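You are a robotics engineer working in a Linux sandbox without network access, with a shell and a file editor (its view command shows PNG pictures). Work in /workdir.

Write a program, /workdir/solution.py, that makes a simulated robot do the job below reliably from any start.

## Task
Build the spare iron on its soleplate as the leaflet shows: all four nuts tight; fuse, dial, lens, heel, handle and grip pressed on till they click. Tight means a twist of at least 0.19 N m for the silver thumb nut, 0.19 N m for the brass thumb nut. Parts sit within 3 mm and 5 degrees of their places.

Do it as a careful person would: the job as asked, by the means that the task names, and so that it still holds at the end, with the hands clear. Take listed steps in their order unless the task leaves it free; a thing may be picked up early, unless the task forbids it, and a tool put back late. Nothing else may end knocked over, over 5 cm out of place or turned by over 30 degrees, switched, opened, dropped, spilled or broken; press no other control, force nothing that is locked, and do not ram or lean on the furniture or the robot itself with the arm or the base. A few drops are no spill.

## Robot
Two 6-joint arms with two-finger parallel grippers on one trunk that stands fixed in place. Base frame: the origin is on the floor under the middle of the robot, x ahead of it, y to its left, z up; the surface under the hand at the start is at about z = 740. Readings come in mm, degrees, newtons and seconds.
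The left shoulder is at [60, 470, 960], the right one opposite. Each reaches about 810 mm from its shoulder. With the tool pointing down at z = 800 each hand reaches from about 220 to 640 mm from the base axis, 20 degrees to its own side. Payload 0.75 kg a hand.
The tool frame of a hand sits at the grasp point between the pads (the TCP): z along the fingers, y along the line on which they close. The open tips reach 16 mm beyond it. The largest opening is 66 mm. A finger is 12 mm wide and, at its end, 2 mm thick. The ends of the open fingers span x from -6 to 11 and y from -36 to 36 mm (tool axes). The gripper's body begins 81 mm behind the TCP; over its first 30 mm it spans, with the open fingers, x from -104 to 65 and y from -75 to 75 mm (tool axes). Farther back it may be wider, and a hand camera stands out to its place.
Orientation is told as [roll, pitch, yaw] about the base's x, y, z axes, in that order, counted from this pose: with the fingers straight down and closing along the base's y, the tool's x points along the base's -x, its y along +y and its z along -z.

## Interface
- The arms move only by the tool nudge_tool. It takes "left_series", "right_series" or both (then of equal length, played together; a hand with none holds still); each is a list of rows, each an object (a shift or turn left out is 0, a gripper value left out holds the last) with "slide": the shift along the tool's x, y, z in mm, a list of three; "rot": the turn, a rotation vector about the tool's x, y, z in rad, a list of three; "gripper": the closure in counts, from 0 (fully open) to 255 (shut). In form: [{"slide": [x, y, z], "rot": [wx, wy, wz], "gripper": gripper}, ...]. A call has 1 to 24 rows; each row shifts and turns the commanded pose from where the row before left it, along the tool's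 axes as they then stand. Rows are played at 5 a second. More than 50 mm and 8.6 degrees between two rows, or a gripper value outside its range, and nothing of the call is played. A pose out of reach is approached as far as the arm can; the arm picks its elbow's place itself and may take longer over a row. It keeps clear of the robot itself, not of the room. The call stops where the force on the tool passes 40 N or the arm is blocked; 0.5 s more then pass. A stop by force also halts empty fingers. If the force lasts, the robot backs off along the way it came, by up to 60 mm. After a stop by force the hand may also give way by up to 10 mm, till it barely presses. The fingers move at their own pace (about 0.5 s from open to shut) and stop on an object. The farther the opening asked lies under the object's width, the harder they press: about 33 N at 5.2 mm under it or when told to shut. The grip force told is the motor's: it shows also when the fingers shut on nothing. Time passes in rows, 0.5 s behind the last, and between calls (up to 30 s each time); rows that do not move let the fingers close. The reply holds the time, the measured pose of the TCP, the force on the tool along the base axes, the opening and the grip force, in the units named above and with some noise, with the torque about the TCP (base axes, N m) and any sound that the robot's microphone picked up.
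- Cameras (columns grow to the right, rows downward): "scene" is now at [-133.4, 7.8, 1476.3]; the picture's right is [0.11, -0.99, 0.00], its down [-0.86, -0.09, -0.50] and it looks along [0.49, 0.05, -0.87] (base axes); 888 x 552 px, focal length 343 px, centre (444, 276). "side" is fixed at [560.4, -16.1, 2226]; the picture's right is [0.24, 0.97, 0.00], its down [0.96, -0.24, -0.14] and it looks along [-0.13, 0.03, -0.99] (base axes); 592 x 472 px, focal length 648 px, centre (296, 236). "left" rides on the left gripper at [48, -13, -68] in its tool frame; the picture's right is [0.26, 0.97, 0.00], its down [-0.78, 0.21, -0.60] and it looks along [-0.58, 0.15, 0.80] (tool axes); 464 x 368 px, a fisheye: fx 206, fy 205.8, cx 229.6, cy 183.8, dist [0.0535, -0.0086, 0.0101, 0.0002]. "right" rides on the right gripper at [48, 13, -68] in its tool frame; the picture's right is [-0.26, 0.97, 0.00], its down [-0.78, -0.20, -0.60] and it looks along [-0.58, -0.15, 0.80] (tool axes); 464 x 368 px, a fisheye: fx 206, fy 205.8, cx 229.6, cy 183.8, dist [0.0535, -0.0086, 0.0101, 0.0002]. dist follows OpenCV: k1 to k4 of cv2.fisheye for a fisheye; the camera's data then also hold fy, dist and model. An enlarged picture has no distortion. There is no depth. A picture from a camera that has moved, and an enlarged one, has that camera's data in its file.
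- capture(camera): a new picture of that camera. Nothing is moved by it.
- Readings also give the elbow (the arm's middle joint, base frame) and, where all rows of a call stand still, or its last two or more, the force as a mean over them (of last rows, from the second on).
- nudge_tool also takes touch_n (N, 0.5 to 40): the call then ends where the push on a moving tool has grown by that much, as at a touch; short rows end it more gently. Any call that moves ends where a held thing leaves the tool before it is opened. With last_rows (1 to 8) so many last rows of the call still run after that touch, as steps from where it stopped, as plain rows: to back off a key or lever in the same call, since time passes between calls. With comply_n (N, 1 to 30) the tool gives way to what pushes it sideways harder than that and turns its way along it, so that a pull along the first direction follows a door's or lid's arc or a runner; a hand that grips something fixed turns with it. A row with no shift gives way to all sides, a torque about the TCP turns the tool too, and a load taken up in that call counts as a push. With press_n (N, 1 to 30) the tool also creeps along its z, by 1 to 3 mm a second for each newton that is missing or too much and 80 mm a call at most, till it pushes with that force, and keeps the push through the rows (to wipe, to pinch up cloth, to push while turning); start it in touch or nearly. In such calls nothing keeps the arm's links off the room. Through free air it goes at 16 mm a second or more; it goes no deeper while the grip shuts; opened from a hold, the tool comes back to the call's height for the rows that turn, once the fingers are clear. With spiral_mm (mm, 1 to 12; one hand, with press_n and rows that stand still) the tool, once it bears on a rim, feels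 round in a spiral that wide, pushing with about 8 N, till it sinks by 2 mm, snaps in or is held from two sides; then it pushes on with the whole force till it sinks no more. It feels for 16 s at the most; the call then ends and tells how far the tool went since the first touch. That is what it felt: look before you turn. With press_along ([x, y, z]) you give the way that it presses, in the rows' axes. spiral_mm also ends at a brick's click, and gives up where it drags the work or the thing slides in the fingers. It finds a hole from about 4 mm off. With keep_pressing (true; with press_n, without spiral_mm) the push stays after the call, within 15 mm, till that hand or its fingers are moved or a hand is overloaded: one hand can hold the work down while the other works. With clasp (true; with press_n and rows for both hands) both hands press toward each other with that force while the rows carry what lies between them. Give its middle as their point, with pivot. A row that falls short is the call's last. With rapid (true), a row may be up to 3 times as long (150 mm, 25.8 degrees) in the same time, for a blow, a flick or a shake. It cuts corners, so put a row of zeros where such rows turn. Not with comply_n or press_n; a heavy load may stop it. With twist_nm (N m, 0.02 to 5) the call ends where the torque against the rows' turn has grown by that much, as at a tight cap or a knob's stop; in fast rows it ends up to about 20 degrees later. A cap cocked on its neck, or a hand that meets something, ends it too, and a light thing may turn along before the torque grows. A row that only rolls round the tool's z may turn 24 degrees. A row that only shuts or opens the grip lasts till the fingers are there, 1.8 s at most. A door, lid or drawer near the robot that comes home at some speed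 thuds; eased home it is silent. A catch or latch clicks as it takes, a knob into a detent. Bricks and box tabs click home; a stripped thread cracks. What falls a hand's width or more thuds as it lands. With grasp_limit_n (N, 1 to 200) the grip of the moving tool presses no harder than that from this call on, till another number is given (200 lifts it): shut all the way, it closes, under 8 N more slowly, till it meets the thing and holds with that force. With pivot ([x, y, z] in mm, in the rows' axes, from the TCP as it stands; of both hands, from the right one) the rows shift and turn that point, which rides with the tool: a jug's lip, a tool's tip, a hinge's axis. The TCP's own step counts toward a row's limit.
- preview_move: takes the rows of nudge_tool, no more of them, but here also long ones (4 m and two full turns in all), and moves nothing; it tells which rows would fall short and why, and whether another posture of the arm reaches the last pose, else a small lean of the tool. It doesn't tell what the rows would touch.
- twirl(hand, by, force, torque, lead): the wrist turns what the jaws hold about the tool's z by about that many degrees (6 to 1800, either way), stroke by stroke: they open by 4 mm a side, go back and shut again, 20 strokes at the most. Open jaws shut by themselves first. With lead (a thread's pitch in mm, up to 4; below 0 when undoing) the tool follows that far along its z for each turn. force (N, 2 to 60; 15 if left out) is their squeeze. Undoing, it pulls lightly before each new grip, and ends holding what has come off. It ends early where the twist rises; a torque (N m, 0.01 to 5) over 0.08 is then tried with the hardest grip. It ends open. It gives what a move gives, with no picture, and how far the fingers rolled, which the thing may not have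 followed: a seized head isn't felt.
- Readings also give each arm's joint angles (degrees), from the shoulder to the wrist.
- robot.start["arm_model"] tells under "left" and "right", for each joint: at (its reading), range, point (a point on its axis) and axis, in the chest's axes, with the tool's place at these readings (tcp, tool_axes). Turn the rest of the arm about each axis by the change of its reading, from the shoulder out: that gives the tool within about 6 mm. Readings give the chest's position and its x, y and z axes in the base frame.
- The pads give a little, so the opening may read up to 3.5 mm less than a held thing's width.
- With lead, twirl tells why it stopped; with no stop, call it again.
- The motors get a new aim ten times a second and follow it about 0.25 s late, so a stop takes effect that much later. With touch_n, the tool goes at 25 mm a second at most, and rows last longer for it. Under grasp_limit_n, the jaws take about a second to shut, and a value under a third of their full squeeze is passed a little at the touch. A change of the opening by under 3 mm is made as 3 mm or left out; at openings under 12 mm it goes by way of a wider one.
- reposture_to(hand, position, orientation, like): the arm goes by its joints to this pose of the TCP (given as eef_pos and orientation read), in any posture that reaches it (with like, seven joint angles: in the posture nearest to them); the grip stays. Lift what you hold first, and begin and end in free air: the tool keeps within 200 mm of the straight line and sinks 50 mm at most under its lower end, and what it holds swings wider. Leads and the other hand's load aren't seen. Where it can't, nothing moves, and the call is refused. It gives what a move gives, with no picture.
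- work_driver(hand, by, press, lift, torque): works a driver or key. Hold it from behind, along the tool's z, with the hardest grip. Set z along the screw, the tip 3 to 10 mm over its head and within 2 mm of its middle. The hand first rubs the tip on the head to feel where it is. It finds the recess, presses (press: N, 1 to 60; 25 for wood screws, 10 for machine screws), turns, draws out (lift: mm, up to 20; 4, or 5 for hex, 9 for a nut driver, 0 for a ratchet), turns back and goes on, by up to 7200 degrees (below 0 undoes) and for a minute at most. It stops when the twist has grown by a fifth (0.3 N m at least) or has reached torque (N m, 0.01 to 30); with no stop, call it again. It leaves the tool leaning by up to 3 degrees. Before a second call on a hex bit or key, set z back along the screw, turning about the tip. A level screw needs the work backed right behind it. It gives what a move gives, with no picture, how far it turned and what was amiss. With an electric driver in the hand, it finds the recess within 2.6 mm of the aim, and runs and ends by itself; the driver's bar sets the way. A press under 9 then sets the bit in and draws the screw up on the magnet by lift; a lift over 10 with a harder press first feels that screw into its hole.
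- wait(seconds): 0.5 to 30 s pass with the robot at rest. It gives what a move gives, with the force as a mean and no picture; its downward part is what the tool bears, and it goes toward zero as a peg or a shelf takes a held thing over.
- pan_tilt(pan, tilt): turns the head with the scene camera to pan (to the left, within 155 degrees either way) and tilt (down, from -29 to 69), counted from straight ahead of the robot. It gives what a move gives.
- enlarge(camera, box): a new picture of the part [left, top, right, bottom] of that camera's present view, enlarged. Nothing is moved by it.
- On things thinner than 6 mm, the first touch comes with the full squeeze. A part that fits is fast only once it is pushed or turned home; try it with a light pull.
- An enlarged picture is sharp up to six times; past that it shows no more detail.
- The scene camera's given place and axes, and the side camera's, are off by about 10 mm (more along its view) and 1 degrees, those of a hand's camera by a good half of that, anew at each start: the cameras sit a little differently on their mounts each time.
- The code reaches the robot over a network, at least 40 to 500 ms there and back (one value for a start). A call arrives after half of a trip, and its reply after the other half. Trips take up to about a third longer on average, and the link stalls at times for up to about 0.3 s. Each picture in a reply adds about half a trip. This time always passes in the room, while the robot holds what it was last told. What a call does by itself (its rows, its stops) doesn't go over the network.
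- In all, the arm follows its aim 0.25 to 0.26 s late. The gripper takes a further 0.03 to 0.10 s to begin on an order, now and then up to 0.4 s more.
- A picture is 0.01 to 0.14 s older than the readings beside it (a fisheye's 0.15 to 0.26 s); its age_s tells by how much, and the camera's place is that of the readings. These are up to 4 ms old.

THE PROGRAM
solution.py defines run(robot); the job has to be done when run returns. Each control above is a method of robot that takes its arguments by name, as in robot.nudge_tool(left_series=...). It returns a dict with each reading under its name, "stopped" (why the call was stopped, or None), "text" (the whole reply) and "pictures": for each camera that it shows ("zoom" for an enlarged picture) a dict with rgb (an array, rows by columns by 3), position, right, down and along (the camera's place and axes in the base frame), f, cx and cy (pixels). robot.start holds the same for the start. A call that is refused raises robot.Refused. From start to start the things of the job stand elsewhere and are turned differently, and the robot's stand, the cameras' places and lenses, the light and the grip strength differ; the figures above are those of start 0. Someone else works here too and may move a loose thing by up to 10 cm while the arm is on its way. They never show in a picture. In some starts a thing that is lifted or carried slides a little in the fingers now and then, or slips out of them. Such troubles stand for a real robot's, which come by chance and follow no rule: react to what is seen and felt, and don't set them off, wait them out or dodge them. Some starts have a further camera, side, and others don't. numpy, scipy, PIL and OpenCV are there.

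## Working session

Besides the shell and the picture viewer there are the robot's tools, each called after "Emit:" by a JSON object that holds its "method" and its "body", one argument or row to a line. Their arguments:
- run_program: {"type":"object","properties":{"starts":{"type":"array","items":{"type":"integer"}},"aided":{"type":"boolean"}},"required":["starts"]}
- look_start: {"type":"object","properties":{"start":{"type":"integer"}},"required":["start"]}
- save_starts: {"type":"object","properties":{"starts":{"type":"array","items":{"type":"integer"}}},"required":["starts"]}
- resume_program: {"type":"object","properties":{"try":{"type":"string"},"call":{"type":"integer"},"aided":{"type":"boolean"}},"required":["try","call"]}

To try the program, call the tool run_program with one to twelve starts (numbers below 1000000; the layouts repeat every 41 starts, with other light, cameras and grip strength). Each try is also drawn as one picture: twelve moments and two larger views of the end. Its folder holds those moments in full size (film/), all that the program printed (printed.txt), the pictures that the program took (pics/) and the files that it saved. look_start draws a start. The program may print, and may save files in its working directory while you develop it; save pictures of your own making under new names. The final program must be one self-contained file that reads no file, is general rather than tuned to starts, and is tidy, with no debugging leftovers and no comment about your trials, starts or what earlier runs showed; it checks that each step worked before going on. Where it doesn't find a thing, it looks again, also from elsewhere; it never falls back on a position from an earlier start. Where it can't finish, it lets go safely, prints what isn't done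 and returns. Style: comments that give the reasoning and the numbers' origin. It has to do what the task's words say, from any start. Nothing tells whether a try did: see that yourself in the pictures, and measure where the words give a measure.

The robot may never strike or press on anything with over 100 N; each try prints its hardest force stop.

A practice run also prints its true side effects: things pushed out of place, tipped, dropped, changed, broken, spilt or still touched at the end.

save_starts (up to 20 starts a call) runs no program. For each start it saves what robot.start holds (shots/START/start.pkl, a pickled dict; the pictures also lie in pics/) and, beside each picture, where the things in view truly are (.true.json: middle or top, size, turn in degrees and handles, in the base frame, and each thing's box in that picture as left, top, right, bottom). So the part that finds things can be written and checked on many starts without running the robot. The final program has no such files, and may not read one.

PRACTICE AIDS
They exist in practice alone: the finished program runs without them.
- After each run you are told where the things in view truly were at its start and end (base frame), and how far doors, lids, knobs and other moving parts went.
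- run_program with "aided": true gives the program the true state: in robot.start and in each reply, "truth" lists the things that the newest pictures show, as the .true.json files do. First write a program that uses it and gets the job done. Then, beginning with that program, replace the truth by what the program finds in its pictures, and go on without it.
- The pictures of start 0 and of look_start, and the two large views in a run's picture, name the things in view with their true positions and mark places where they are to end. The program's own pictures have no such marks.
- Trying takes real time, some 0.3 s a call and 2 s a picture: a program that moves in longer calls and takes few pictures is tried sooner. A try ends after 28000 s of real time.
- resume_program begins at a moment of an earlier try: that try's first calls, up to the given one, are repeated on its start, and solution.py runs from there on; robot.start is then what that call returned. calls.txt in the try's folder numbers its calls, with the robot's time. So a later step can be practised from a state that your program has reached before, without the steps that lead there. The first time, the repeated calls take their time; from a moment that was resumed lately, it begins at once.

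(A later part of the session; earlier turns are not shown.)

```bash
cd /workdir; ps aux | grep python | head; cat /tmp/dry_a.txt | tail -80; ls; wc -l src/*
```

```text
agent    11437  0.0  0.0   4320  2692 ?        S    08:23   0:00 grep python
0 jig [480.  39.] 1645s 661 calls cpu 16: silver l180/0; silver l125/20; brass  l180/0; brass  r125/34; heel x2 c2.6
1 jig [480.  89.] 1729s 708 calls cpu 18: pressu x2; silver l180/0; silver l180/0; skirt x2; hood x2; brass  l180/0; brass  l180/0; heel x2
2 jig [530. -11.] 1865s 736 calls cpu 18: pressu x2 c6.8; silver l115/27; silver r125/34; termin x2; brass  l125/34; brass  r125/34; heel x2 c2.6
3 jig [480.  39.] 1656s 665 calls cpu 16: silver l180/0; silver l125/20; brass  l180/0; brass  r125/34; heel x2
4 jig [529. 140.] 1760s 723 calls cpu 22: pressu c3.0; silver l180/0; silver l180/0; skirt x2; hood x2; brass  x2 l180/0; brass  l175/10; heel x2; dial x2
5 jig [480.  39.] 1636s 645 calls cpu 21: silver l180/0; silver l125/20; brass  l180/0; brass  r125/34; heel x2 c2.4; lens FAIL(['t1512 TROUBLE lens no hand can get at the lens'])
6 jig [480.  89.] 1682s 686 calls cpu 17: silver l180/0; silver l180/0; skirt x2; hood x2; brass  l180/0; brass  l180/0; heel x2
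7 jig [479. 142.] 1610s 652 calls cpu 24: insula c3.4; silver l180/0; silver l180/0; skirt x2; brass  x2 l180/0; brass  l180/0; heel FAIL(['t1411 TROUBLE heel no hand can get at the heel']); dial x2
8 jig [480. -61.] 1735s 676 calls cpu 16: pressu x2; silver l120/34; silver r180/0; brass  r135/27; brass  r180/0
9 jig [530. -11.] 1811s 718 calls cpu 19: pressu c6.5; silver l115/27; silver r125/34; fuse x2; brass  l125/34; brass  r125/34; heel x2 c2.6
build.py
dev
mont.py
pics
runs
shots
solution.py
src
start0
truth.py
   214 src/10_geom.py
    71 src/20_models.py
    65 src/25_parts.py
   328 src/30_vision.py
   489 src/40_arm.py
   125 src/50_room.py
   303 src/55_grasps.py
   329 src/60_survey.py
   395 src/70_task.py
   371 src/80_job.py
  2690 total
```

```bash
cd /workdir; cat src/70_task.py
```

```text
# ---------------------------------------------------------------------------------------------------------------------
# Handling parts
# ---------------------------------------------------------------------------------------------------------------------

def is_at_jig(point):
    return abs(point[0]) < 140 and abs(point[1]) < 90


class Hands:
    """The two arms at the bench: looking at parts, taking them and setting them down."""

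    def __init__(self, robot):
        self.robot = robot
        self.arms = [Arm(robot, side) for side in ("left", "right")]
        self.scene, self.active = Scene(Head(robot)), None
        self.tried = []  # the poses at which the fingers have reached for parts
        self.handled = None  # the part last reached for
        self.held = self.grasp = None  # the part in the fingers
        self.in_hand = self.as_taken = None  # its pose in the tool's axes, now and when the fingers shut

    # Getting about ------------------------------------------------------------------------------------------------

    def prepare(self, kinds):
        """Finds the bench and a part of each of the kinds, and calibrates the arms."""
        for arm in self.arms:
            arm.start_up()
        self.scene.head.find_bench()
        unseen = self.scene.survey(kinds)
        for arm in self.arms:
            arm.base = self.scene.head.base
            self.calibrate(arm)
        for kind in unseen:
            self.search_by_hand(kind)

    def use(self, arm):
        """One arm works at a time; the other waits out of the way."""
        if self.active not in (None, arm):
            self.go(self.active.parked)
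        self.active = arm

    def go(self, goal, opening=None):
        """Takes the working arm, with what it holds, to a pose or to joint angles."""
        arm = self.active
        load = None if self.held is None else apply(self.in_hand, self.held.shape.cloud(5.0))
        travel(arm, goal if goal.ndim == 1 else arm.joints(goal), self.scene.room(self.held), load, opening)

    def view_from(self, point, distance, direction, clear=15):
        """Brings the camera to look at a point from a distance, as nearly along a direction as it can."""
        arm = self.active
        poses, q = stances(arm, np.asarray(point, float), distance)
        merit = unit(point - (poses @ arm.mount)[:, :3, 3]) @ unit(direction) - 0.02 * abs(q - arm.q).max(1)
        merit -= 0.1 * (joint_room(q) < rad(8))
        room = self.scene.room()
        for k in np.argsort(-merit):
            if room.hand_gap(poses[k], OPEN, 8) > clear:
                self.go(q[k], OPEN)
                return True
        return False

    def outward(self, point, swing=0, dip=45):
        """The direction to a point from the working arm's shoulder, swung aside and dipping by so many degrees."""
        way = point - apply(self.active.base, self.active.shoulder[:3, 3])
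        return (rot_z(math.atan2(way[1], way[0]) + rad(swing)) @ rot_y(rad(dip)))[:3, 0]

    def calibrate(self, arm):
        """Finds the camera's mount, then looks at the jig from several sides to learn where the hand truly is."""
        self.use(arm)
        point, mounted, good = np.array([-25.0 * arm.way, 0, 40]), False, 0
        for distance, swing, dip in ((280, 0, 45), (200, 50, 40), (200, -50, 40), (170, 20, 70), (200, 0, 35), (170, -30, 65)):
            if good < 4 and self.view_from(point, distance, self.outward(point, swing, dip), 15 if good else 45):
                mounted = mounted or arm.find_mount()
                good += mounted and arm.sight(self.scene.bench, [arm.look()], self.scene.screens())
        note("calibrated", arm.side, good, (arm.mount - arm.told_mount)[:3, 3])
        if good < 2:
            raise Trouble(f"the {arm.side} camera does not find its fingers and the jig")

    # Looking ------------------------------------------------------------------------------------------------------

    def views_of(self, points, margin=10):
        """An enlarged and a wide view from where the hand stands, with the arm's calibration brought up to date."""
        arm = self.active
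        arm.steady()
        views = [arm.zoom(points, margin), arm.look()]
        if self.held is not None:
            self.held.T = arm.tool() @ self.in_hand
        # Over the jig only the jig counts: the work may have shifted it, or a board.
        at_jig = is_at_jig(np.mean(points, 0))
        for stray in (1, 8) if at_jig else (1,):
            if arm.sight(self.scene.stand if at_jig else self.scene.bench, views, self.scene.screens(), 2 if stray == 1 else 6, stray):
                break
        return views

    def examine(self, part):
        """Fits a part to what the hand's camera shows. False if it is not where it was thought to be."""
        views = self.views_of(part.points(), 20)
        screens = [self.active.blinds(), *self.scene.screens(part), (SOLE, np.eye(4))]
        found = locate(views, part.shape, part.T, part.doubt, screens, 4, 0.5)
        note("examine", part, found, views)
        if found.support < 0.45 and not part.fitted:  # it may lie in another way than it seemed to from afar
            other = Trial(views[0], self.scene, screens).try_at(part.kind, part.middle(), thorough=True)
            note("trial", part, other, views)
            if other.support > found.support + 0.1:
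                found = fit(views, part.shape, other.T, doubt(2, 4), screens)
        if found.support < 0.33:
            return False
        if not part.fitted:
            found = tell_apart(views, part.kind, found, screens, loyalty=1.0)
            part.studied |= found.evidence > 1
        part.T, part.examined = found.T, True
        for other in self.scene.loose():  # the fingers will pass close by its neighbours
            if other is not part and not part.fitted and np.linalg.norm(other.points() - part.middle(), axis=1).min() < 70:
                found = locate(views[::-1], other.shape, other.T, other.doubt, [screens[0], *self.scene.screens(other)], 2, 0.5)
                note("neighbour", other, found.support, found.count, found.step[:3], np.degrees(found.step[3:]))
                if found.support > 0.45 and found.count > 60:
                    other.T = found.T
        return True

    def examine_from_about(self, part, swings=(0, 60, -60)):
        """Looks at a part from one side after another, till it is seen."""
        return any(self.view_from(part.middle(), 120 + part.shape.radius, self.outward(part.middle(), swing, 50))
                   and self.examine(part) for swing in swings)

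    def study(self, part):
        """Some parts' outlines hardly show on which side their holes or pins are, so these are looked for on each side."""
        for double in part.kind.doubles:
            inward = (part.T @ double)[:3, 2]
            if not part.studied and abs(inward[2]) < 0.5 and self.view_from(part.middle(), 140, inward - 0.8 * UP):
                before = part.T
                self.examine(part)
                part.studied |= before[:3, 2] @ part.T[:3, 2] < 0.5
        part.studied = True

    def lookout(self, hover):
        """A pose near the hover from which the jig shows much better past the held part, or None if there is no need."""
        arm, room = self.active, self.scene.room(self.held)

        def worth(T):
            """The squared pixels that the edges in sight move with a mm of the hand, along the worse axis."""
            arm.wide.T = T @ arm.mount
            screens = [(fingers(arm.width), T), (self.held.shape, T @ self.in_hand), *self.scene.screens(self.held)]
            edges = Edges(arm.wide, self.scene.stand, np.eye(4), screens, 1500)
            return (edges.slopes(np.eye(4), np.zeros(3))[:, :2] ** 2).sum(0).min() if len(edges) else 0

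        if worth(hover) > 35:  # enough for a third of a mm
            return None
        poses = np.array([shift(step) @ hover for step in itertools.product((0, -60, 60), (0, -70, 50), (0, 35, 70))])
        clear = np.minimum(room.hand_gap(poses, arm.width, 8), room.gap(poses @ self.in_hand, self.held.shape.cloud(5.0), 8))
        best = max([hover, *poses[(clear > 15) & (joint_room(arm.joints(poses)) > rad(3))]],
                   key=lambda T: worth(T) / (1 + np.linalg.norm(T - hover) / 150))
        note("lookout", self.held, worth(hover), worth(best), (best - hover)[:3, 3])
        return best if worth(best) > 2 * worth(hover) else None

    def look_round(self, kind=None, near=None):
        """Surveys the table anew, with the arms out of the way. False if a part of a kind is wanted, and not found."""
        self.use(None)
        return not self.scene.survey([kind] if kind else []) or self.search_by_hand(kind, near)

    def search_by_hand(self, kind, near=None):
        """Looks for a part with the hands' cameras, all over the table but first near a point."""
        spots = [np.array([x, y, 10.0]) for x in range(-480, 481, 160) for y in (-140, 20, 180)]
        if near is not None:
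            spots = [near * (1, 1, 0.5), *sorted(spots, key=lambda spot: np.linalg.norm(spot - near))]
        for spot in spots:
            self.use(self.arms[int(spot[0] > 0)])
            if self.view_from(spot, 240, self.outward(spot, 0, 75), 30):
                view = plan_view(self.views_of(spot + ring(circle(120, n=8), 0), 0)[:1], spot[:2] - 140, spot[:2] + 140)
                if not Search(view, self.scene, [self.active.blinds()]).find([kind]):
                    note("found by hand", kind, self.scene.parts[-1].middle(), self.scene.parts[-1].T[2, :3])
                    return True
        return False

    # Taking and leaving -------------------------------------------------------------------------------------------

    def pick(self, part, route):
        """Takes a part by the route's grasp. False if a closer look calls for a new plan."""
        self.use(self.arms[route.arm])
        self.handled = part
        if not part.studied and any(abs((part.T @ double)[2, 2]) < 0.5 for double in part.kind.doubles):
            self.study(part)
            return False
        arm, grasp, planned = self.active, route.grasp, part.T
        hover = shift(0, 0, HOVER) @ part.T @ route.skew @ route.hold @ shift(0, 0, -grasp.slide)
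        self.go(hover, OPEN if self.scene.room(part).hand_gap(hover, OPEN, 5) > 5 else route.width + PLAY)
        if not self.examine(part):
            if not self.examine_from_about(part):
                raise Missing(f"the {part.name} is not where it was")
            self.go(hover)
        part.doubt = doubt(1.5, 3)
        T, room = part.T @ route.skew @ route.hold, self.scene.room(part)
        rise = needed_rise(room, T, route.width, grasp.slack)[0]
        if np.linalg.norm(part.T[:3, 3] - planned[:3, 3]) > 8 or skew_between(planned, part.T) > 10 or rise > grasp.slack + 1:
            return False
        self.tried.append(T)
        T = shift(0, 0, min(rise, grasp.slack)) @ T
        openings = np.minimum(route.width + np.array([22, 14, PLAY, LEAST_PLAY]), OPEN)
        opening = next((width for width in openings if room.hand_gap(T, width) > 0), openings[-1])
        before = T @ shift(0, 0, -grasp.slide)
        above = np.clip(part.points()[:, 2].max() - apply(before, TIP)[2], 0, 25) + 8
        arm.line(shift(0, 0, above) @ before, 80, opening=opening)
        arm.settle(shift(0, 0, above - 3) @ before, within=1.2 if opening > route.width + PLAY else 0.7)
        short = arm.lower(before, end=-0.5, stride=4)
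        if grasp.slide and short < grasp.slack + 2:
            arm.line(T, 40)
            arm.settle(T)
        note("grasp", part, short, arm.offset(T), opening, np.degrees(arm.q))
        if short > grasp.slack + 2:
            raise Trouble(f"something is in the way of the fingers at the {part.name}")
        arm.grip(0)
        note("width", part, arm.width, grasp.width)
        if not -5 < arm.width - grasp.width < 4.5 or arm.squeeze < 5:
            arm.grip(opening)
            raise Trouble(f"the fingers did not shut on the {part.name}")
        # The fingers draw the part to the middle between them.
        in_hand = inv(arm.tool()) @ part.T @ route.skew
        self.in_hand = self.as_taken = shift(0, -apply(in_hand @ route.hold, TIP)[1], 0) @ in_hand
        self.held, self.grasp = part, grasp
        if room.gap(part.T, part.shape.cloud(4.0), 0) < -4 and not part.kind.heavy:
            arm.draw_off(apply(self.in_hand, (0, 0, 0)), part.shape.radius)
        self.lift(30)
        self.check_hold([arm.zoom(self.held_points())])
        return True

    def held_points(self):
        return apply(self.active.tool() @ self.in_hand, self.held.shape.points)

    def holding(self):
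        return self.held is not None and self.active.width > self.grasp.width - 5

    def lift(self, least):
        """Lifts the held part straight up, clear of any peg, stud or neighbour. One that does not come up is put back."""
        arm, part, level = self.active, self.held, self.active.tool()[2, 3]
        for _ in range(3):
            height = max(least, 12 - self.scene.room(part).gap(arm.tool() @ self.in_hand, part.shape.cloud(4.0), 6))
            if height <= 0 or arm.hoist(height, part.kind.weight):
                return
            if not part.kind.heavy or is_at_jig(part.middle()):
                break
            # What the shoulder can't raise at full stretch, it can after sliding it nearer.
            arm.line(shift(-30 * self.outward(part.middle(), 0, 0)) @ arm.tool(), 40)
        arm.lower(arm.tool(), end=level - arm.tool()[2, 3] - 12, stride=6)
        self.release()
        raise Trouble(f"the {part.name} does not come up")

    def check_hold(self, views, firm=True):
        """Finds how the held part sits between the fingers. It can slide and swing only along their faces."""
        arm, part = self.active, self.held
        tool = arm.tool(views[0].q)
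        part.T = tool @ self.in_hand
        if not self.holding():
            raise Missing(f"the {part.name} slipped out of the fingers")
        to_middle, best = lever(part.middle() - apply(tool, TIP)), Fit(part.T, -1)
        for slid in (2, 6, 12):
            if best.support < (0.42 if slid < 10 else 0.3):
                covariance = to_middle @ doubt((slid, 0.6, slid), (2.5, 3 * slid, 2.5), tool) @ to_middle.T
                found = locate(views, part.shape, part.T, covariance, [arm.blinds()], 2 + slid, 0.45)
                best = found if found.support > best.support + 0.12 else best
        note("hold", part, best, views)
        if best.support > 0.28:
            part.T, self.in_hand = best.T, inv(tool) @ best.T
        elif firm and best.count > 100:
            raise Trouble(f"the {part.name} is not seen to sit in the fingers as it should")
        moved = self.in_hand @ inv(self.as_taken)
        slid = apply(moved, TIP) - TIP  # the fingers lap a part by 6 mm or more, so it has less room to slide out than aside
        if firm and (slid[2] > 5 or np.linalg.norm(slid) > 10 or np.linalg.norm(vector_of(moved)) > rad(25)):
            raise Trouble(f"the {part.name} has slid in the fingers")

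    def best_twin(self, T, above, drop, ahead=()):
        """The twin of pose T at which the held part is best put down, or None. It may be let go of drop mm too high.
        ahead lists turns (degrees, clockwise) that the hand had best be able to make from there."""
        arm, twins = self.active, self.held.kind.twins
        poses = T @ twins @ inv(self.in_hand)
        rises, costs = needed_rise(self.scene.room(self.held), poses, self.grasp.width, drop)
        costs = costs + strain(arm, poses, above, 0) + 0.15 * abs(arm.joints(poses) - arm.q).max(1)
        for angle in ahead:
            costs += np.minimum(strain(arm, turn(-rad(angle) * UP, T[:3, 3]) @ poses, 0, 0), 2)
        costs[rises > drop + 2] = np.inf
        return twins[costs.argmin()] if np.isfinite(costs.min()) else None

    def withdraw(self):
        """Lifts the hand straight up till it has room to open fully."""
        arm = self.active
        arm.rise(max(HOVER, 8 - self.scene.room().hand_gap(arm.tool(), OPEN, 4)))

    def release(self):
        """Opens the fingers no wider than there is room for, and lifts the hand clear."""
        arm, part, room = self.active, self.held, self.scene.room(self.held)
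        part.T = arm.tool() @ self.in_hand
        openings = np.minimum(self.grasp.width + np.array([18, 12, PLAY, LEAST_PLAY]), OPEN)
        arm.load = 0.0
        arm.relax()  # a hand that still pushes would drop past the part as the fingers open
        arm.grip(next((width for width in openings if room.hand_gap(arm.tool(), width) > -1), openings[-1]))
        self.held = None
        if self.grasp.slide:
            arm.line(arm.tool() @ shift(0, 0, -self.grasp.slide), 60)
        self.withdraw()

    def set_down(self, rest, drop=3):
        """Sets the held part down at a resting place, from drop mm above it at most. False if the hand can't get there."""
        arm, part = self.active, self.held
        for T in releases(part.kind, rest):
            twin = self.best_twin(T, HOVER, drop)
            if twin is not None:
                break
        else:
            return False
        self.go(shift(0, 0, 20) @ T @ twin @ inv(self.in_hand))
        self.check_hold(self.views_of(self.held_points()), firm=False)
        goal = T @ twin @ inv(self.in_hand)
        rise = needed_rise(self.scene.room(part), goal, self.grasp.width, drop)[0]
        arm.line(shift(0, 0, rise + 9) @ goal, 60)
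        arm.lower(goal, end=max(rise - 1, -0.5))
        self.release()
        part.T, part.doubt = rest @ twin, doubt((2, 2, 0.4), (1, 1, 5))
        return True

    def put_aside(self, shun=None):
        """Sets the held part down on the nearest free ground (but well away from a part to shun), turned as little as
        may be, to be taken anew."""
        arm, part = self.active, self.held
        self.lift(0)
        here = arm.tool() @ self.in_hand

        def effort(T):
            tilt = min(angle_between(here[2, :3], up) for up in (T @ part.kind.twins)[:, 2, :3])
            near = shun is not None and np.linalg.norm(T[:3, 3] - shun.middle()) < part.shape.radius + shun.shape.radius + 60
            return np.linalg.norm(T[:2, 3] - here[:2, 3]) + 300 * tilt + 1000 * near

        places = sorted(resting_places(part.kind, self.scene.room(part)), key=effort)
        if not any(self.set_down(T, drop) for drop in (3, 9) for T in places):
            raise Trouble(f"there is no place to set the {part.name} down")

    def let_go(self):
        """Frees the hand. A part that is not on its guides is put aside or, failing that, straight down."""
        if not self.held.fitted:
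            try:
                return self.put_aside()
            except Trouble:
                if not self.holding():
                    raise
            arm = self.active
            gap = self.scene.room(self.held).gap(arm.tool() @ self.in_hand, self.held.shape.cloud(4.0), 0)
            arm.lower(arm.tool(), end=-gap, stride=6)
            self.held.doubt = doubt(6, 10)
        self.release()

    def make_way(self, part, goal):
        """For a part that no hand can take: has a closer look, moves the neighbour that is in the way, or shoves it."""
        self.handled = part
        if not part.examined:
            self.use(self.arms[int(part.middle()[0] > 0)])
            if not self.examine_from_about(part):
                raise Missing(f"the {part.name} is not where it was")
            return
        others = [other for other in self.scene.loose() if other is not part]
        for other in sorted(others, key=lambda other: np.linalg.norm(other.points() - part.middle(), axis=1).min())[:4]:
            route = (plan(part, self.arms, self.scene.room(part, other), self.tried, goal)
                     and plan(other, self.arms, self.scene.room(other), self.tried))
            if route:
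                note("make way", other)
                if self.pick(other, route):
                    self.put_aside(part)
                return
        self.shove(part)
        raise Missing(f"no hand can get at the {part.name}")

    def shove(self, part):
        """Draws a part nearer to the robot, by its side, with the shut fingertips."""
        self.use(min(self.arms, key=lambda arm: np.linalg.norm(apply(arm.base, arm.shoulder[:3, 3]) - part.middle())))
        arm, room, others, outward = self.active, self.scene.room(), self.scene.room(part), self.outward(part.middle(), 0, 0)
        heading, cloud = math.atan2(outward[1], outward[0]), apply(part.T, part.shape.cloud(2.0))
        for spot, way in shoves(cloud, -outward):
            if others.bottom(cloud + SHOVE * way, 15).min() < 0 or others.gap(shift(SHOVE / 2 * way), cloud, 1) < -2:
                continue  # it would near the table's edge, or run into something
            spot[2] = max(spot[2] - 5, others.top(spot, 6) + 6)
            starts = np.array([pointing(spot - back * way, heading + rad(swing), rad(lean), roll) for back in (9, 14, 19)
                               for swing in (0, -12, 12) for lean in (0, 20, 32, 40, 46, 52, 56) for roll in (0, math.pi)])
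            ends = shift(SHOVE * way) @ starts
            costs = strain(arm, starts, HOVER) + strain(arm, ends, HOVER) + 0.003 * np.arange(len(starts))
            within = np.isfinite(costs)
            costs[within] += np.where(np.minimum(room.hand_gap(starts[within], 0), others.hand_gap(ends[within], 0)) > 0, 0, np.inf)
            if np.isfinite(costs.min()):
                start, end = starts[costs.argmin()], ends[costs.argmin()]
                note("shove", part, part.middle(), spot, way, costs.argmin())
                self.go(shift(0, 0, HOVER) @ start, 0)
                self.views_of(part.points())
                arm.line(shift(0, 0, 10) @ start, 60)
                arm.lower(start, stride=4)
                arm.line(end, 30)
                note("shoved", part, arm.offset(end))
                arm.line(shift(-6 * way) @ end, 30)
                part.T = shift(SHOVE / 3 * way) @ part.T
                return self.withdraw()
```

```bash
cd /workdir; cat src/80_job.py
```

```text
# ---------------------------------------------------------------------------------------------------------------------
# The job
# ---------------------------------------------------------------------------------------------------------------------

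class Step:
    """A step of the leaflet. The part's origin goes to (x, 0, z). It comes in sideways above the height over, and on
    the way down meets its guide (the soleplate, unless a part is named) at the height entry. Then it rests, or is
    screwed down a thread of some pitch, or stops 2 mm short till it is pressed at a spot (x, y) of its own, and clicks.
    If it stays higher than it should by more than snag, it is caught on an edge."""

    def __init__(self, name, x, z, entry, over=0.0, guide=None, pitch=None, spot=None, snag=3.0):
        self.name, self.kind, self.home = name, KINDS[name], shift(x, 0, z)
        self.entry, self.over = entry - z, max(over, entry) - z
        self.guide, self.pitch, self.spot, self.snag = guide, pitch, spot, snag + 2 * bool(spot)
        self.drop = 0 if spot else 4  # unless it has to be pushed, a part may be let go of a little too high
        self.part, self.tight, self.done, self.presses = None, False, False, 0

    def twin(self, T):
        """The twin of a pose that is turned most like home."""
        twins = T @ self.kind.twins
        return twins[np.trace(inv(self.home) @ twins, axis1=1, axis2=2).argmax()]

    def error(self, T):
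        """How far a pose is beside home and above it, and by how many degrees it is turned from it."""
        off = inv(self.home) @ self.twin(T)
        middle = apply(off, self.kind.shape.middle) - self.kind.shape.middle
        turned = angle_between(off[:3, 2], UP) if self.kind.round else np.linalg.norm(vector_of(off))
        return np.hypot(*middle[:2]), middle[2], math.degrees(turned)


def leaflet():
    return [Step("element", 0, SOLE_TOP, STUD_TOP),
            Step("insulator", 0, 29.8, STUD_TOP),
            Step("pressure plate", 0, 33.8, STUD_TOP),
            *(Step("silver nut", x, 41.8, STUD_TOP, pitch=1.25) for x in STUDS),
            Step("terminal block", -82, SOLE_TOP, 35.2, 45),
            Step("thermostat", -10, 41.8, 47.4, 53, "pressure plate"),
            *(Step("spacer", x, 52.8, STUD_TOP) for x in STUDS),
            Step("fuse", -82, 39.8, 45.5, guide="terminal block", spot=(0, 0)),
            Step("skirt", 0, 19.8, SOLE_TOP, STUD_TOP, snag=1.4),  # it can ride on the soleplate's 2 mm step
            Step("hood", 0, 44.8, 59.2, STUD_TOP),
            *(Step("brass nut", x, 73.8, STUD_TOP, pitch=1.0) for x in STUDS),
            Step("heel", -85.1, 73.8, 82.8, 115, "hood", spot=(6, 0)),
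            Step("lens", 62.3, 73.8, 80.3, guide="hood", spot=(0, 0)),
            Step("dial", -10, 74.8, 82.8, 85, "thermostat", spot=(0, 0)),
            Step("handle", 0, 73.8, 84.8, 87, spot=(-10, 0)),
            Step("grip", 0, 124.0, 129.2, guide="handle", spot=(-23, 0))]


# Where to feel for a hole that was missed: on two rings, within the 1.3 mm that the narrowest chamfer catches.
SEARCH = [r * np.array([math.cos(a), math.sin(a)]) for r, n in ((1.4, 5), (2.8, 9)) for a in np.arange(n) * 2 * math.pi / n]
ROUND = np.array([rot_z(-rad(angle)) for angle in range(0, 360, 5)])  # clockwise, as a nut is done up
NUT_OPENING = 35.0
TWIST = 0.25  # N m: above the 0.19 that is asked for, and below the 0.35 at which a nut turns in the fingers


class Job(Hands):
    def __init__(self, robot):
        super().__init__(robot)
        self.steps = leaflet()

    def build(self):
        self.prepare([step.kind for step in self.steps])
        for step in self.steps:
            self.do(step)

    def do(self, step):
        """Works at a step, by whatever its part's state calls for, till a look shows it done."""
        trouble = None
        for _ in range(24):
            try:
                if trouble:
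                    self.recover(step, trouble)
                elif step.part is None or not step.part.fitted:
                    self.fetch(step)
                    self.put_on(step)
                elif step.pitch:
                    self.screw(step)
                else:
                    self.press(step)
                trouble = None
                if step.part is not None and step.part.fitted and self.check(step):
                    break
            except Trouble as raised:
                note("TROUBLE", step, raised)
                trouble = raised
        else:
            raise Trouble(f"the {step.name} could not be fitted" + (f": {trouble}" if trouble else ""))
        # Its guides hold a part closer to its home than a picture can tell.
        step.done, step.part.T = True, step.home
        self.scene.map_heights()
        if step.name in ("skirt", "hood"):
            self.scene.stand += step.kind.shape.moved(step.home)

    def recover(self, step, trouble):
        """Gets the hand free, has a fresh look at the table, and finds the part again if it is lost."""
        part, arm, lost = self.handled, self.active, isinstance(trouble, Missing)
        if self.holding():
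            self.let_go()
        elif self.held is not None:
            part.T, self.held, arm.load, lost = step.home if part.fitted else arm.tool() @ self.in_hand, None, 0.0, True
        if arm is not None and self.scene.room().hand_gap(arm.tool(), OPEN, 4) < 10:
            self.withdraw()
        if lost and part in self.scene.loose():
            self.scene.forget(part)
            self.look_round(part.kind, part.middle())
        else:
            self.look_round()

    def check(self, step):
        """Whether the step is done: the part is seen at home and, unless it only rests, has clicked or is tight. One that
        three looks from different sides do not show on its guides counts as loose again."""
        part, seen, placed = step.part, False, step.part.T
        fast = step.tight or step.spot and any(arm.clicked for arm in self.arms)
        # From where the hand let go, the camera sees too little of the largest parts.
        first = (0, 25) if part.shape.radius > 90 or self.active is None else ()
        self.use(self.active or self.arms[int(step.home[0, 3] > 0)])
        part.doubt = doubt((1.2, 1.2, 5 if step.pitch else 2), 2)
        for swings in (first, (50, 0), (-50, 20)):
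            if self.examine_from_about(part, swings) if swings else self.examine(part):
                seen, (beside, above, turned) = True, step.error(part.T)
                note("check", part, beside, above, turned, fast)
                if fast:  # it can't have locked anywhere but at home, so it only has to be there still
                    if beside < 5 and above < 5:
                        return True
                elif step.spot or step.pitch:  # ready to be pressed or screwed
                    if step.presses < 3 and beside < 4 and turned < 12 and above < step.entry + 1:
                        return False
                elif beside < 3 and turned < 4.5 and above < 2.2:
                    return True
        part.fitted, step.presses, step.tight = False, 0, False
        if not seen:
            part.T = placed
            raise Missing(f"the {part.name} is not on its place")
        return False

    # Putting on ---------------------------------------------------------------------------------------------------

    def fetch(self, step):
        """Takes up a part for the step, in a hold in which it can be put on."""
        for _ in range(10):
            parts = [part for part in self.scene.loose() if part.kind is step.kind]
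            if not parts:
                step.part = None
                if not self.look_round(step.kind):
                    raise Trouble(f"the {step.name} is nowhere to be seen")
                continue
            goal = Station(step.kind, step.home, self.arms, step.over + 14).check(self.scene.room(*parts), step.drop)
            routes = [(plan(part, self.arms, self.scene.room(part), self.tried, goal), part) for part in parts]
            route, step.part = min(routes, key=lambda pair: pair[0].cost if pair[0] else np.inf)
            note("route", step, *((route.cost, route.arm, step.kind.grasps.index(route.grasp), route.target is not None and route.target[:3, 3]) if route else ()))
            if route is None:
                self.make_way(step.part, goal)
            elif self.pick(step.part, route):
                if route.target is None:
                    return
                if not self.set_down(route.target):
                    self.put_aside()
        raise Trouble(f"the {step.name} can't be got into a hold that fits it")

    def find_home(self, step, views, home):
        """Where the step's part belongs by what the views show of the thing that guides it, if they show enough."""
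        guide = next((other.part for other in self.steps if other.name == step.guide), None)
        shape, T = (SOLE, np.eye(4)) if guide is None else (guide.shape, guide.T)
        screens = [self.active.blinds(), *self.scene.screens(guide), *[(SOLE, np.eye(4))] * (guide is not None)]
        found = fit(views, shape, T, doubt((0.9, 0.9, 0.4), (0.15, 0.15, 0.3 if guide is None else 0.7)), screens, (6, 4, 3))
        note("guide", step, found, views, shape)
        if found.support < 0.3 or found.count < 25:
            return home
        moved = found.T @ inv(T)  # the guide is level, whatever the fit says
        return shift(*apply(moved, step.home[:3, 3])[:2], step.home[2, 3]) @ rot_z(vector_of(moved)[2])

    def put_on(self, step):
        """Brings the held part over its place, lowers it onto its guides, starts or presses it, and lets go."""
        arm, part = self.active, self.held
        for either in self.arms:
            either.clicked = False
        twin = self.best_twin(step.home, step.over + 14, step.drop, (45, 90, 135) if step.pitch else ())
        if twin is None:
            raise Trouble(f"the {part.name} is not held so that it can be put on")
        home, hover = step.home, shift(0, 0, step.over + 14) @ step.home @ twin @ inv(self.in_hand)
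        lookout = self.lookout(hover)
        if lookout is not None:
            self.go(lookout)
            home = self.find_home(step, self.views_of(apply(home, part.shape.points)), home)
        self.go(hover)
        if step.over > step.entry + 20:
            self.check_hold(self.views_of(self.held_points()))
            arm.settle(shift(0, 0, step.over + 8) @ step.home @ twin @ inv(self.in_hand), within=1.5)
            arm.line(shift(0, 0, step.entry + 10) @ step.home @ twin @ inv(self.in_hand), 40)
        for _ in range(3):
            views = self.views_of(np.vstack([self.held_points(), self.held_points() - 14 * UP]))
            self.check_hold(views)
            home = self.find_home(step, views, home)
            goal = home @ twin @ inv(self.in_hand)
            point = apply(self.in_hand @ inv(twin), (0, 0, 0))  # the place on the tool that is to meet the guide
            room = self.scene.room(part)
            rise = max(needed_rise(room, goal, self.grasp.width, step.drop)[0], min(-room.hand_gap(goal, arm.width, 1), step.drop))
            arm.line(shift(0, 0, step.entry + 7) @ goal, 60)
            arm.settle(shift(0, 0, step.entry + 4) @ goal, point)
            part.fitted = True
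            if self.enter(step, goal, point, rise):
                return self.release()
            part.fitted = False
            arm.line(shift(0, 0, step.entry + 12) @ goal, 60)
        part.studied = False
        raise Trouble(f"the {part.name} does not go on")

    def enter(self, step, goal, point, rise):
        """Lowers the part to the goal, or to so far above it as the fingers must stay. False if it misses its guides."""
        arm, radius = self.active, step.kind.shape.radius
        entered = max(step.entry - (2.5 if step.spot else 3.7), rise + 1)
        height = arm.lower(goal, point, entered - 0.8, 2.5, 7, SEARCH)
        note("entry", step, height, step.entry, arm.offset(goal, point), rise)
        if height > entered + 1:
            arm.stir(goal, point, radius, 2.2)
            height = arm.lower(goal, point, entered - 0.8, 2.5)
            note("stirred in", step, height)
        if height > entered + 1:
            return False
        height = arm.lower(goal, point, rise - 0.5, 6 if step.entry > 20 else 3)
        for reach in () if step.pitch else (1.5, 2.2, 3.0):
            if height > rise + step.snag:
                note("snag", step, height, rise)
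                arm.stir(goal, point, radius, reach)
                height = arm.lower(goal, point, rise - 0.5)
        note("seat", step, height, rise, arm.offset(goal, point))
        if step.pitch:
            self.start_thread(step, shift(0, 0, height) @ goal)
        # A push through a hold that is off to one side would tip the part; it is then pressed from above instead.
        elif step.spot and np.hypot(*(apply(inv(self.in_hand), TIP)[:2] - step.spot)) < 25:
            self.push(goal, point)
        return True

    # Clicking -----------------------------------------------------------------------------------------------------

    def push(self, goal, point):
        """Pushes a point of the tool down toward the goal, harder and harder, till something clicks."""
        arm = self.active
        # The task gives 6 to 24 N for such fits. The reading holds up to 8 N of friction, and shows about half of each
        # newton that is asked for.
        for force in range(12, 80, 8):
            if arm.clicked:
                break
            height = arm.offset(goal, point)[2]
            stopped = arm.step(shift(0, 0, height - 1) @ goal, force, point, lead=0.5)
            note("push", "", force, arm.offset(goal, point), arm.force, stopped, arm.clicked)
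            if stopped or arm.force[2] > 32 or arm.offset(goal, point)[2] < -5:
                break

    def press(self, step):
        """Presses a part that sits on its guides home with the shut fingertips."""
        part, room = step.part, self.scene.room()
        step.presses += 1
        spot = apply(part.T, (*step.spot, 0))
        spot[2] = room.top(spot, 1)
        poses = np.array([pointing(spot + 5 * math.sin(rad(lean)) * UP, rad(heading), rad(lean), rad(roll))
                          for lean in (0, 10, 20, 30, 40, 48) for heading in range(0, 360, 15) for roll in (0, 90, 180, 270)])
        costs = np.array([strain(arm, poses, 30) + 0.3 * (arm is not self.active) for arm in self.arms])
        reached = np.isfinite(costs).any(0)
        costs[:, reached] += np.where(room.hand_gap(shift(0, 0, 3) @ poses[reached], 0) > 0, 0, np.inf)
        if not np.isfinite(costs.min()):
            raise Trouble(f"no hand can press the {part.name}")
        side, best = np.unravel_index(costs.argmin(), costs.shape)
        self.use(self.arms[side])
        arm = self.active
        self.go(shift(0, 0, 30) @ poses[best], 0)
        self.views_of(part.points())
        arm.line(shift(0, 0, 8) @ poses[best], 60)
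        arm.settle(shift(0, 0, 5) @ poses[best])
        arm.lower(poses[best], end=-step.entry)
        self.push(shift(0, 0, -step.error(part.T)[1]) @ poses[best], TIP)
        arm.rise(HOVER)
        arm.grip(OPEN)

    # Screwing -----------------------------------------------------------------------------------------------------

    @staticmethod
    def arcs(arm, poses, room):
        """For each of the tool's poses round a nut, by how many more it can go on: half a turn at the most."""
        q = arm.joints(poses)
        good = joint_room(q) > rad(3)
        good[good] = room.hand_gap(poses[good], NUT_OPENING - 2) > -0.5
        good &= np.roll(good, -1) & (abs(np.roll(q, -1, 0) - q).max(1) < rad(13))
        return np.array([np.argmin(np.append(np.roll(good, -k)[:36], False)) for k in range(len(poses))])

    def start_thread(self, step, T):
        """Turns the nut as far as the present hold allows, pushing lightly, so that it catches before it is let go of."""
        arm = self.active
        poses = step.home @ ROUND @ inv(step.home) @ T
        count = self.arcs(arm, poses, self.scene.room(step.part))[0]
        note("start", step, count * 5)
        if count:
            arm.follow(arm.timed(arm.joints(poses[:count + 1]), 150), push=4)

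    def screw(self, step):
        """Does the nut up stroke by stroke, till the twist stops two strokes in a row with the nut seen to be down."""
        nut, room, choices = step.part, self.scene.room(step.part), []
        for arm, grasp in itertools.product(self.arms, step.kind.grasps):
            if grasp.T[0, 2] > -1e-6:  # leaning the other way is the same as half a turn further round
                counts = self.arcs(arm, step.home @ ROUND @ grasp.T, room)
                merit = counts.max() * (1 if arm is self.active else 0.8) - 8 * angle_between(grasp.T[:3, 2], -UP)
                longest = np.nonzero(counts == counts.max())[0]
                choices.append((merit - 99 * (counts.max() < 3), arm, grasp, longest[len(longest) // 2], counts.max()))
        _, arm, grasp, first, count = max(choices, key=lambda choice: choice[0])
        note("arc", step, arm.side, count * 5, math.degrees(angle_between(grasp.T[:3, 2], -UP)))
        if count < 3:
            raise Trouble(f"no hand has room to turn the {step.name}")
        poses = step.home @ np.roll(ROUND, -first, 0)[:count + 1] @ grasp.T
        height = max(step.error(nut.T)[1], 0)
        self.use(arm)
        self.go(shift(0, 0, height + 35) @ poses[0], NUT_OPENING)
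        self.views_of(nut.points())
        arm.line(shift(0, 0, height + 12) @ poses[0])
        if arm.lower(poses[0], end=height, stride=4) > height + 3.5:
            raise Trouble(f"the fingers do not get down round the {step.name}")
        turned_when_down = 0.0
        for _ in range(14):
            turns, stops = self.strokes(poses, height, step.pitch)
            nut.T, nut.doubt = shift(0, 0, max(height - turns * step.pitch, 0)) @ step.home, doubt((0.7, 0.7, 2), 1.5)
            if not self.examine(nut):
                break
            before, height = height, max(step.error(nut.T)[1], 0)
            note("screwed", step, turns, stops, height, before - height)
            # A weak grip slips on a nut that is tight, before the twist is felt.
            turned_when_down += turns * (max(before, height) < 1)
            step.tight = height < 2.2 if stops == 2 else turned_when_down > 4
            if step.tight or stops == 2 or before - height < 0.3 * turns * step.pitch and height > 1:
                break
        self.withdraw()

    def strokes(self, poses, height, pitch):
        """Turns a nut that is so high above its seat by two turns or so, and ends with the fingers open round it.
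        Returns the turns made and the number of strokes in a row that the twist has stopped."""
        arm, turns, stops = self.active, 0.0, 0
        while turns < 2 and stops < 2:
            heights = np.maximum(height - pitch * (turns + np.arange(len(poses)) / len(ROUND)), 0)
            path = arm.joints(np.array([shift(0, 0, z) @ T for z, T in zip(heights, poses)]))
            stopped = arm.follow(arm.timed(path, 150, 11), 0, rapid=True, twist_nm=TWIST)
            reached = abs(path - arm.q).max(1).argmin()
            if stopped:
                note("stop", "", stopped[:75], reached * 5, heights[reached], arm.torque[2] * 100, arm.width)
            if stopped and "torque" not in stopped:
                arm.grip(NUT_OPENING)
                raise Trouble(f"the hand was stopped while turning ({stopped})")
            turns += reached / len(ROUND)
            stops = (stops + 1 if reached < 12 else 1) if stopped else 0
            back = arm.joints(shift(0, 0, heights[reached]) @ poses[max(reached, 1)::-1])
            arm.follow(arm.timed(back, 150, 13), NUT_OPENING, rapid=True)
        return turns, stops

    # Ending -------------------------------------------------------------------------------------------------------

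    def finish(self):
        """Lets go of anything that is still held, and takes the hands clear."""
        if self.holding():
            self.let_go()
        self.use(None)


def run(robot):
    job = Job(robot)
    for stage in (job.build, job.finish):
        try:
            stage()
        except (Trouble, robot.Refused) as trouble:
            print("Stopped:", trouble)
    left = [step.name for step in job.steps if not step.done]
    print("Not done: " + ", ".join(left) if left else "The iron is built.")
```

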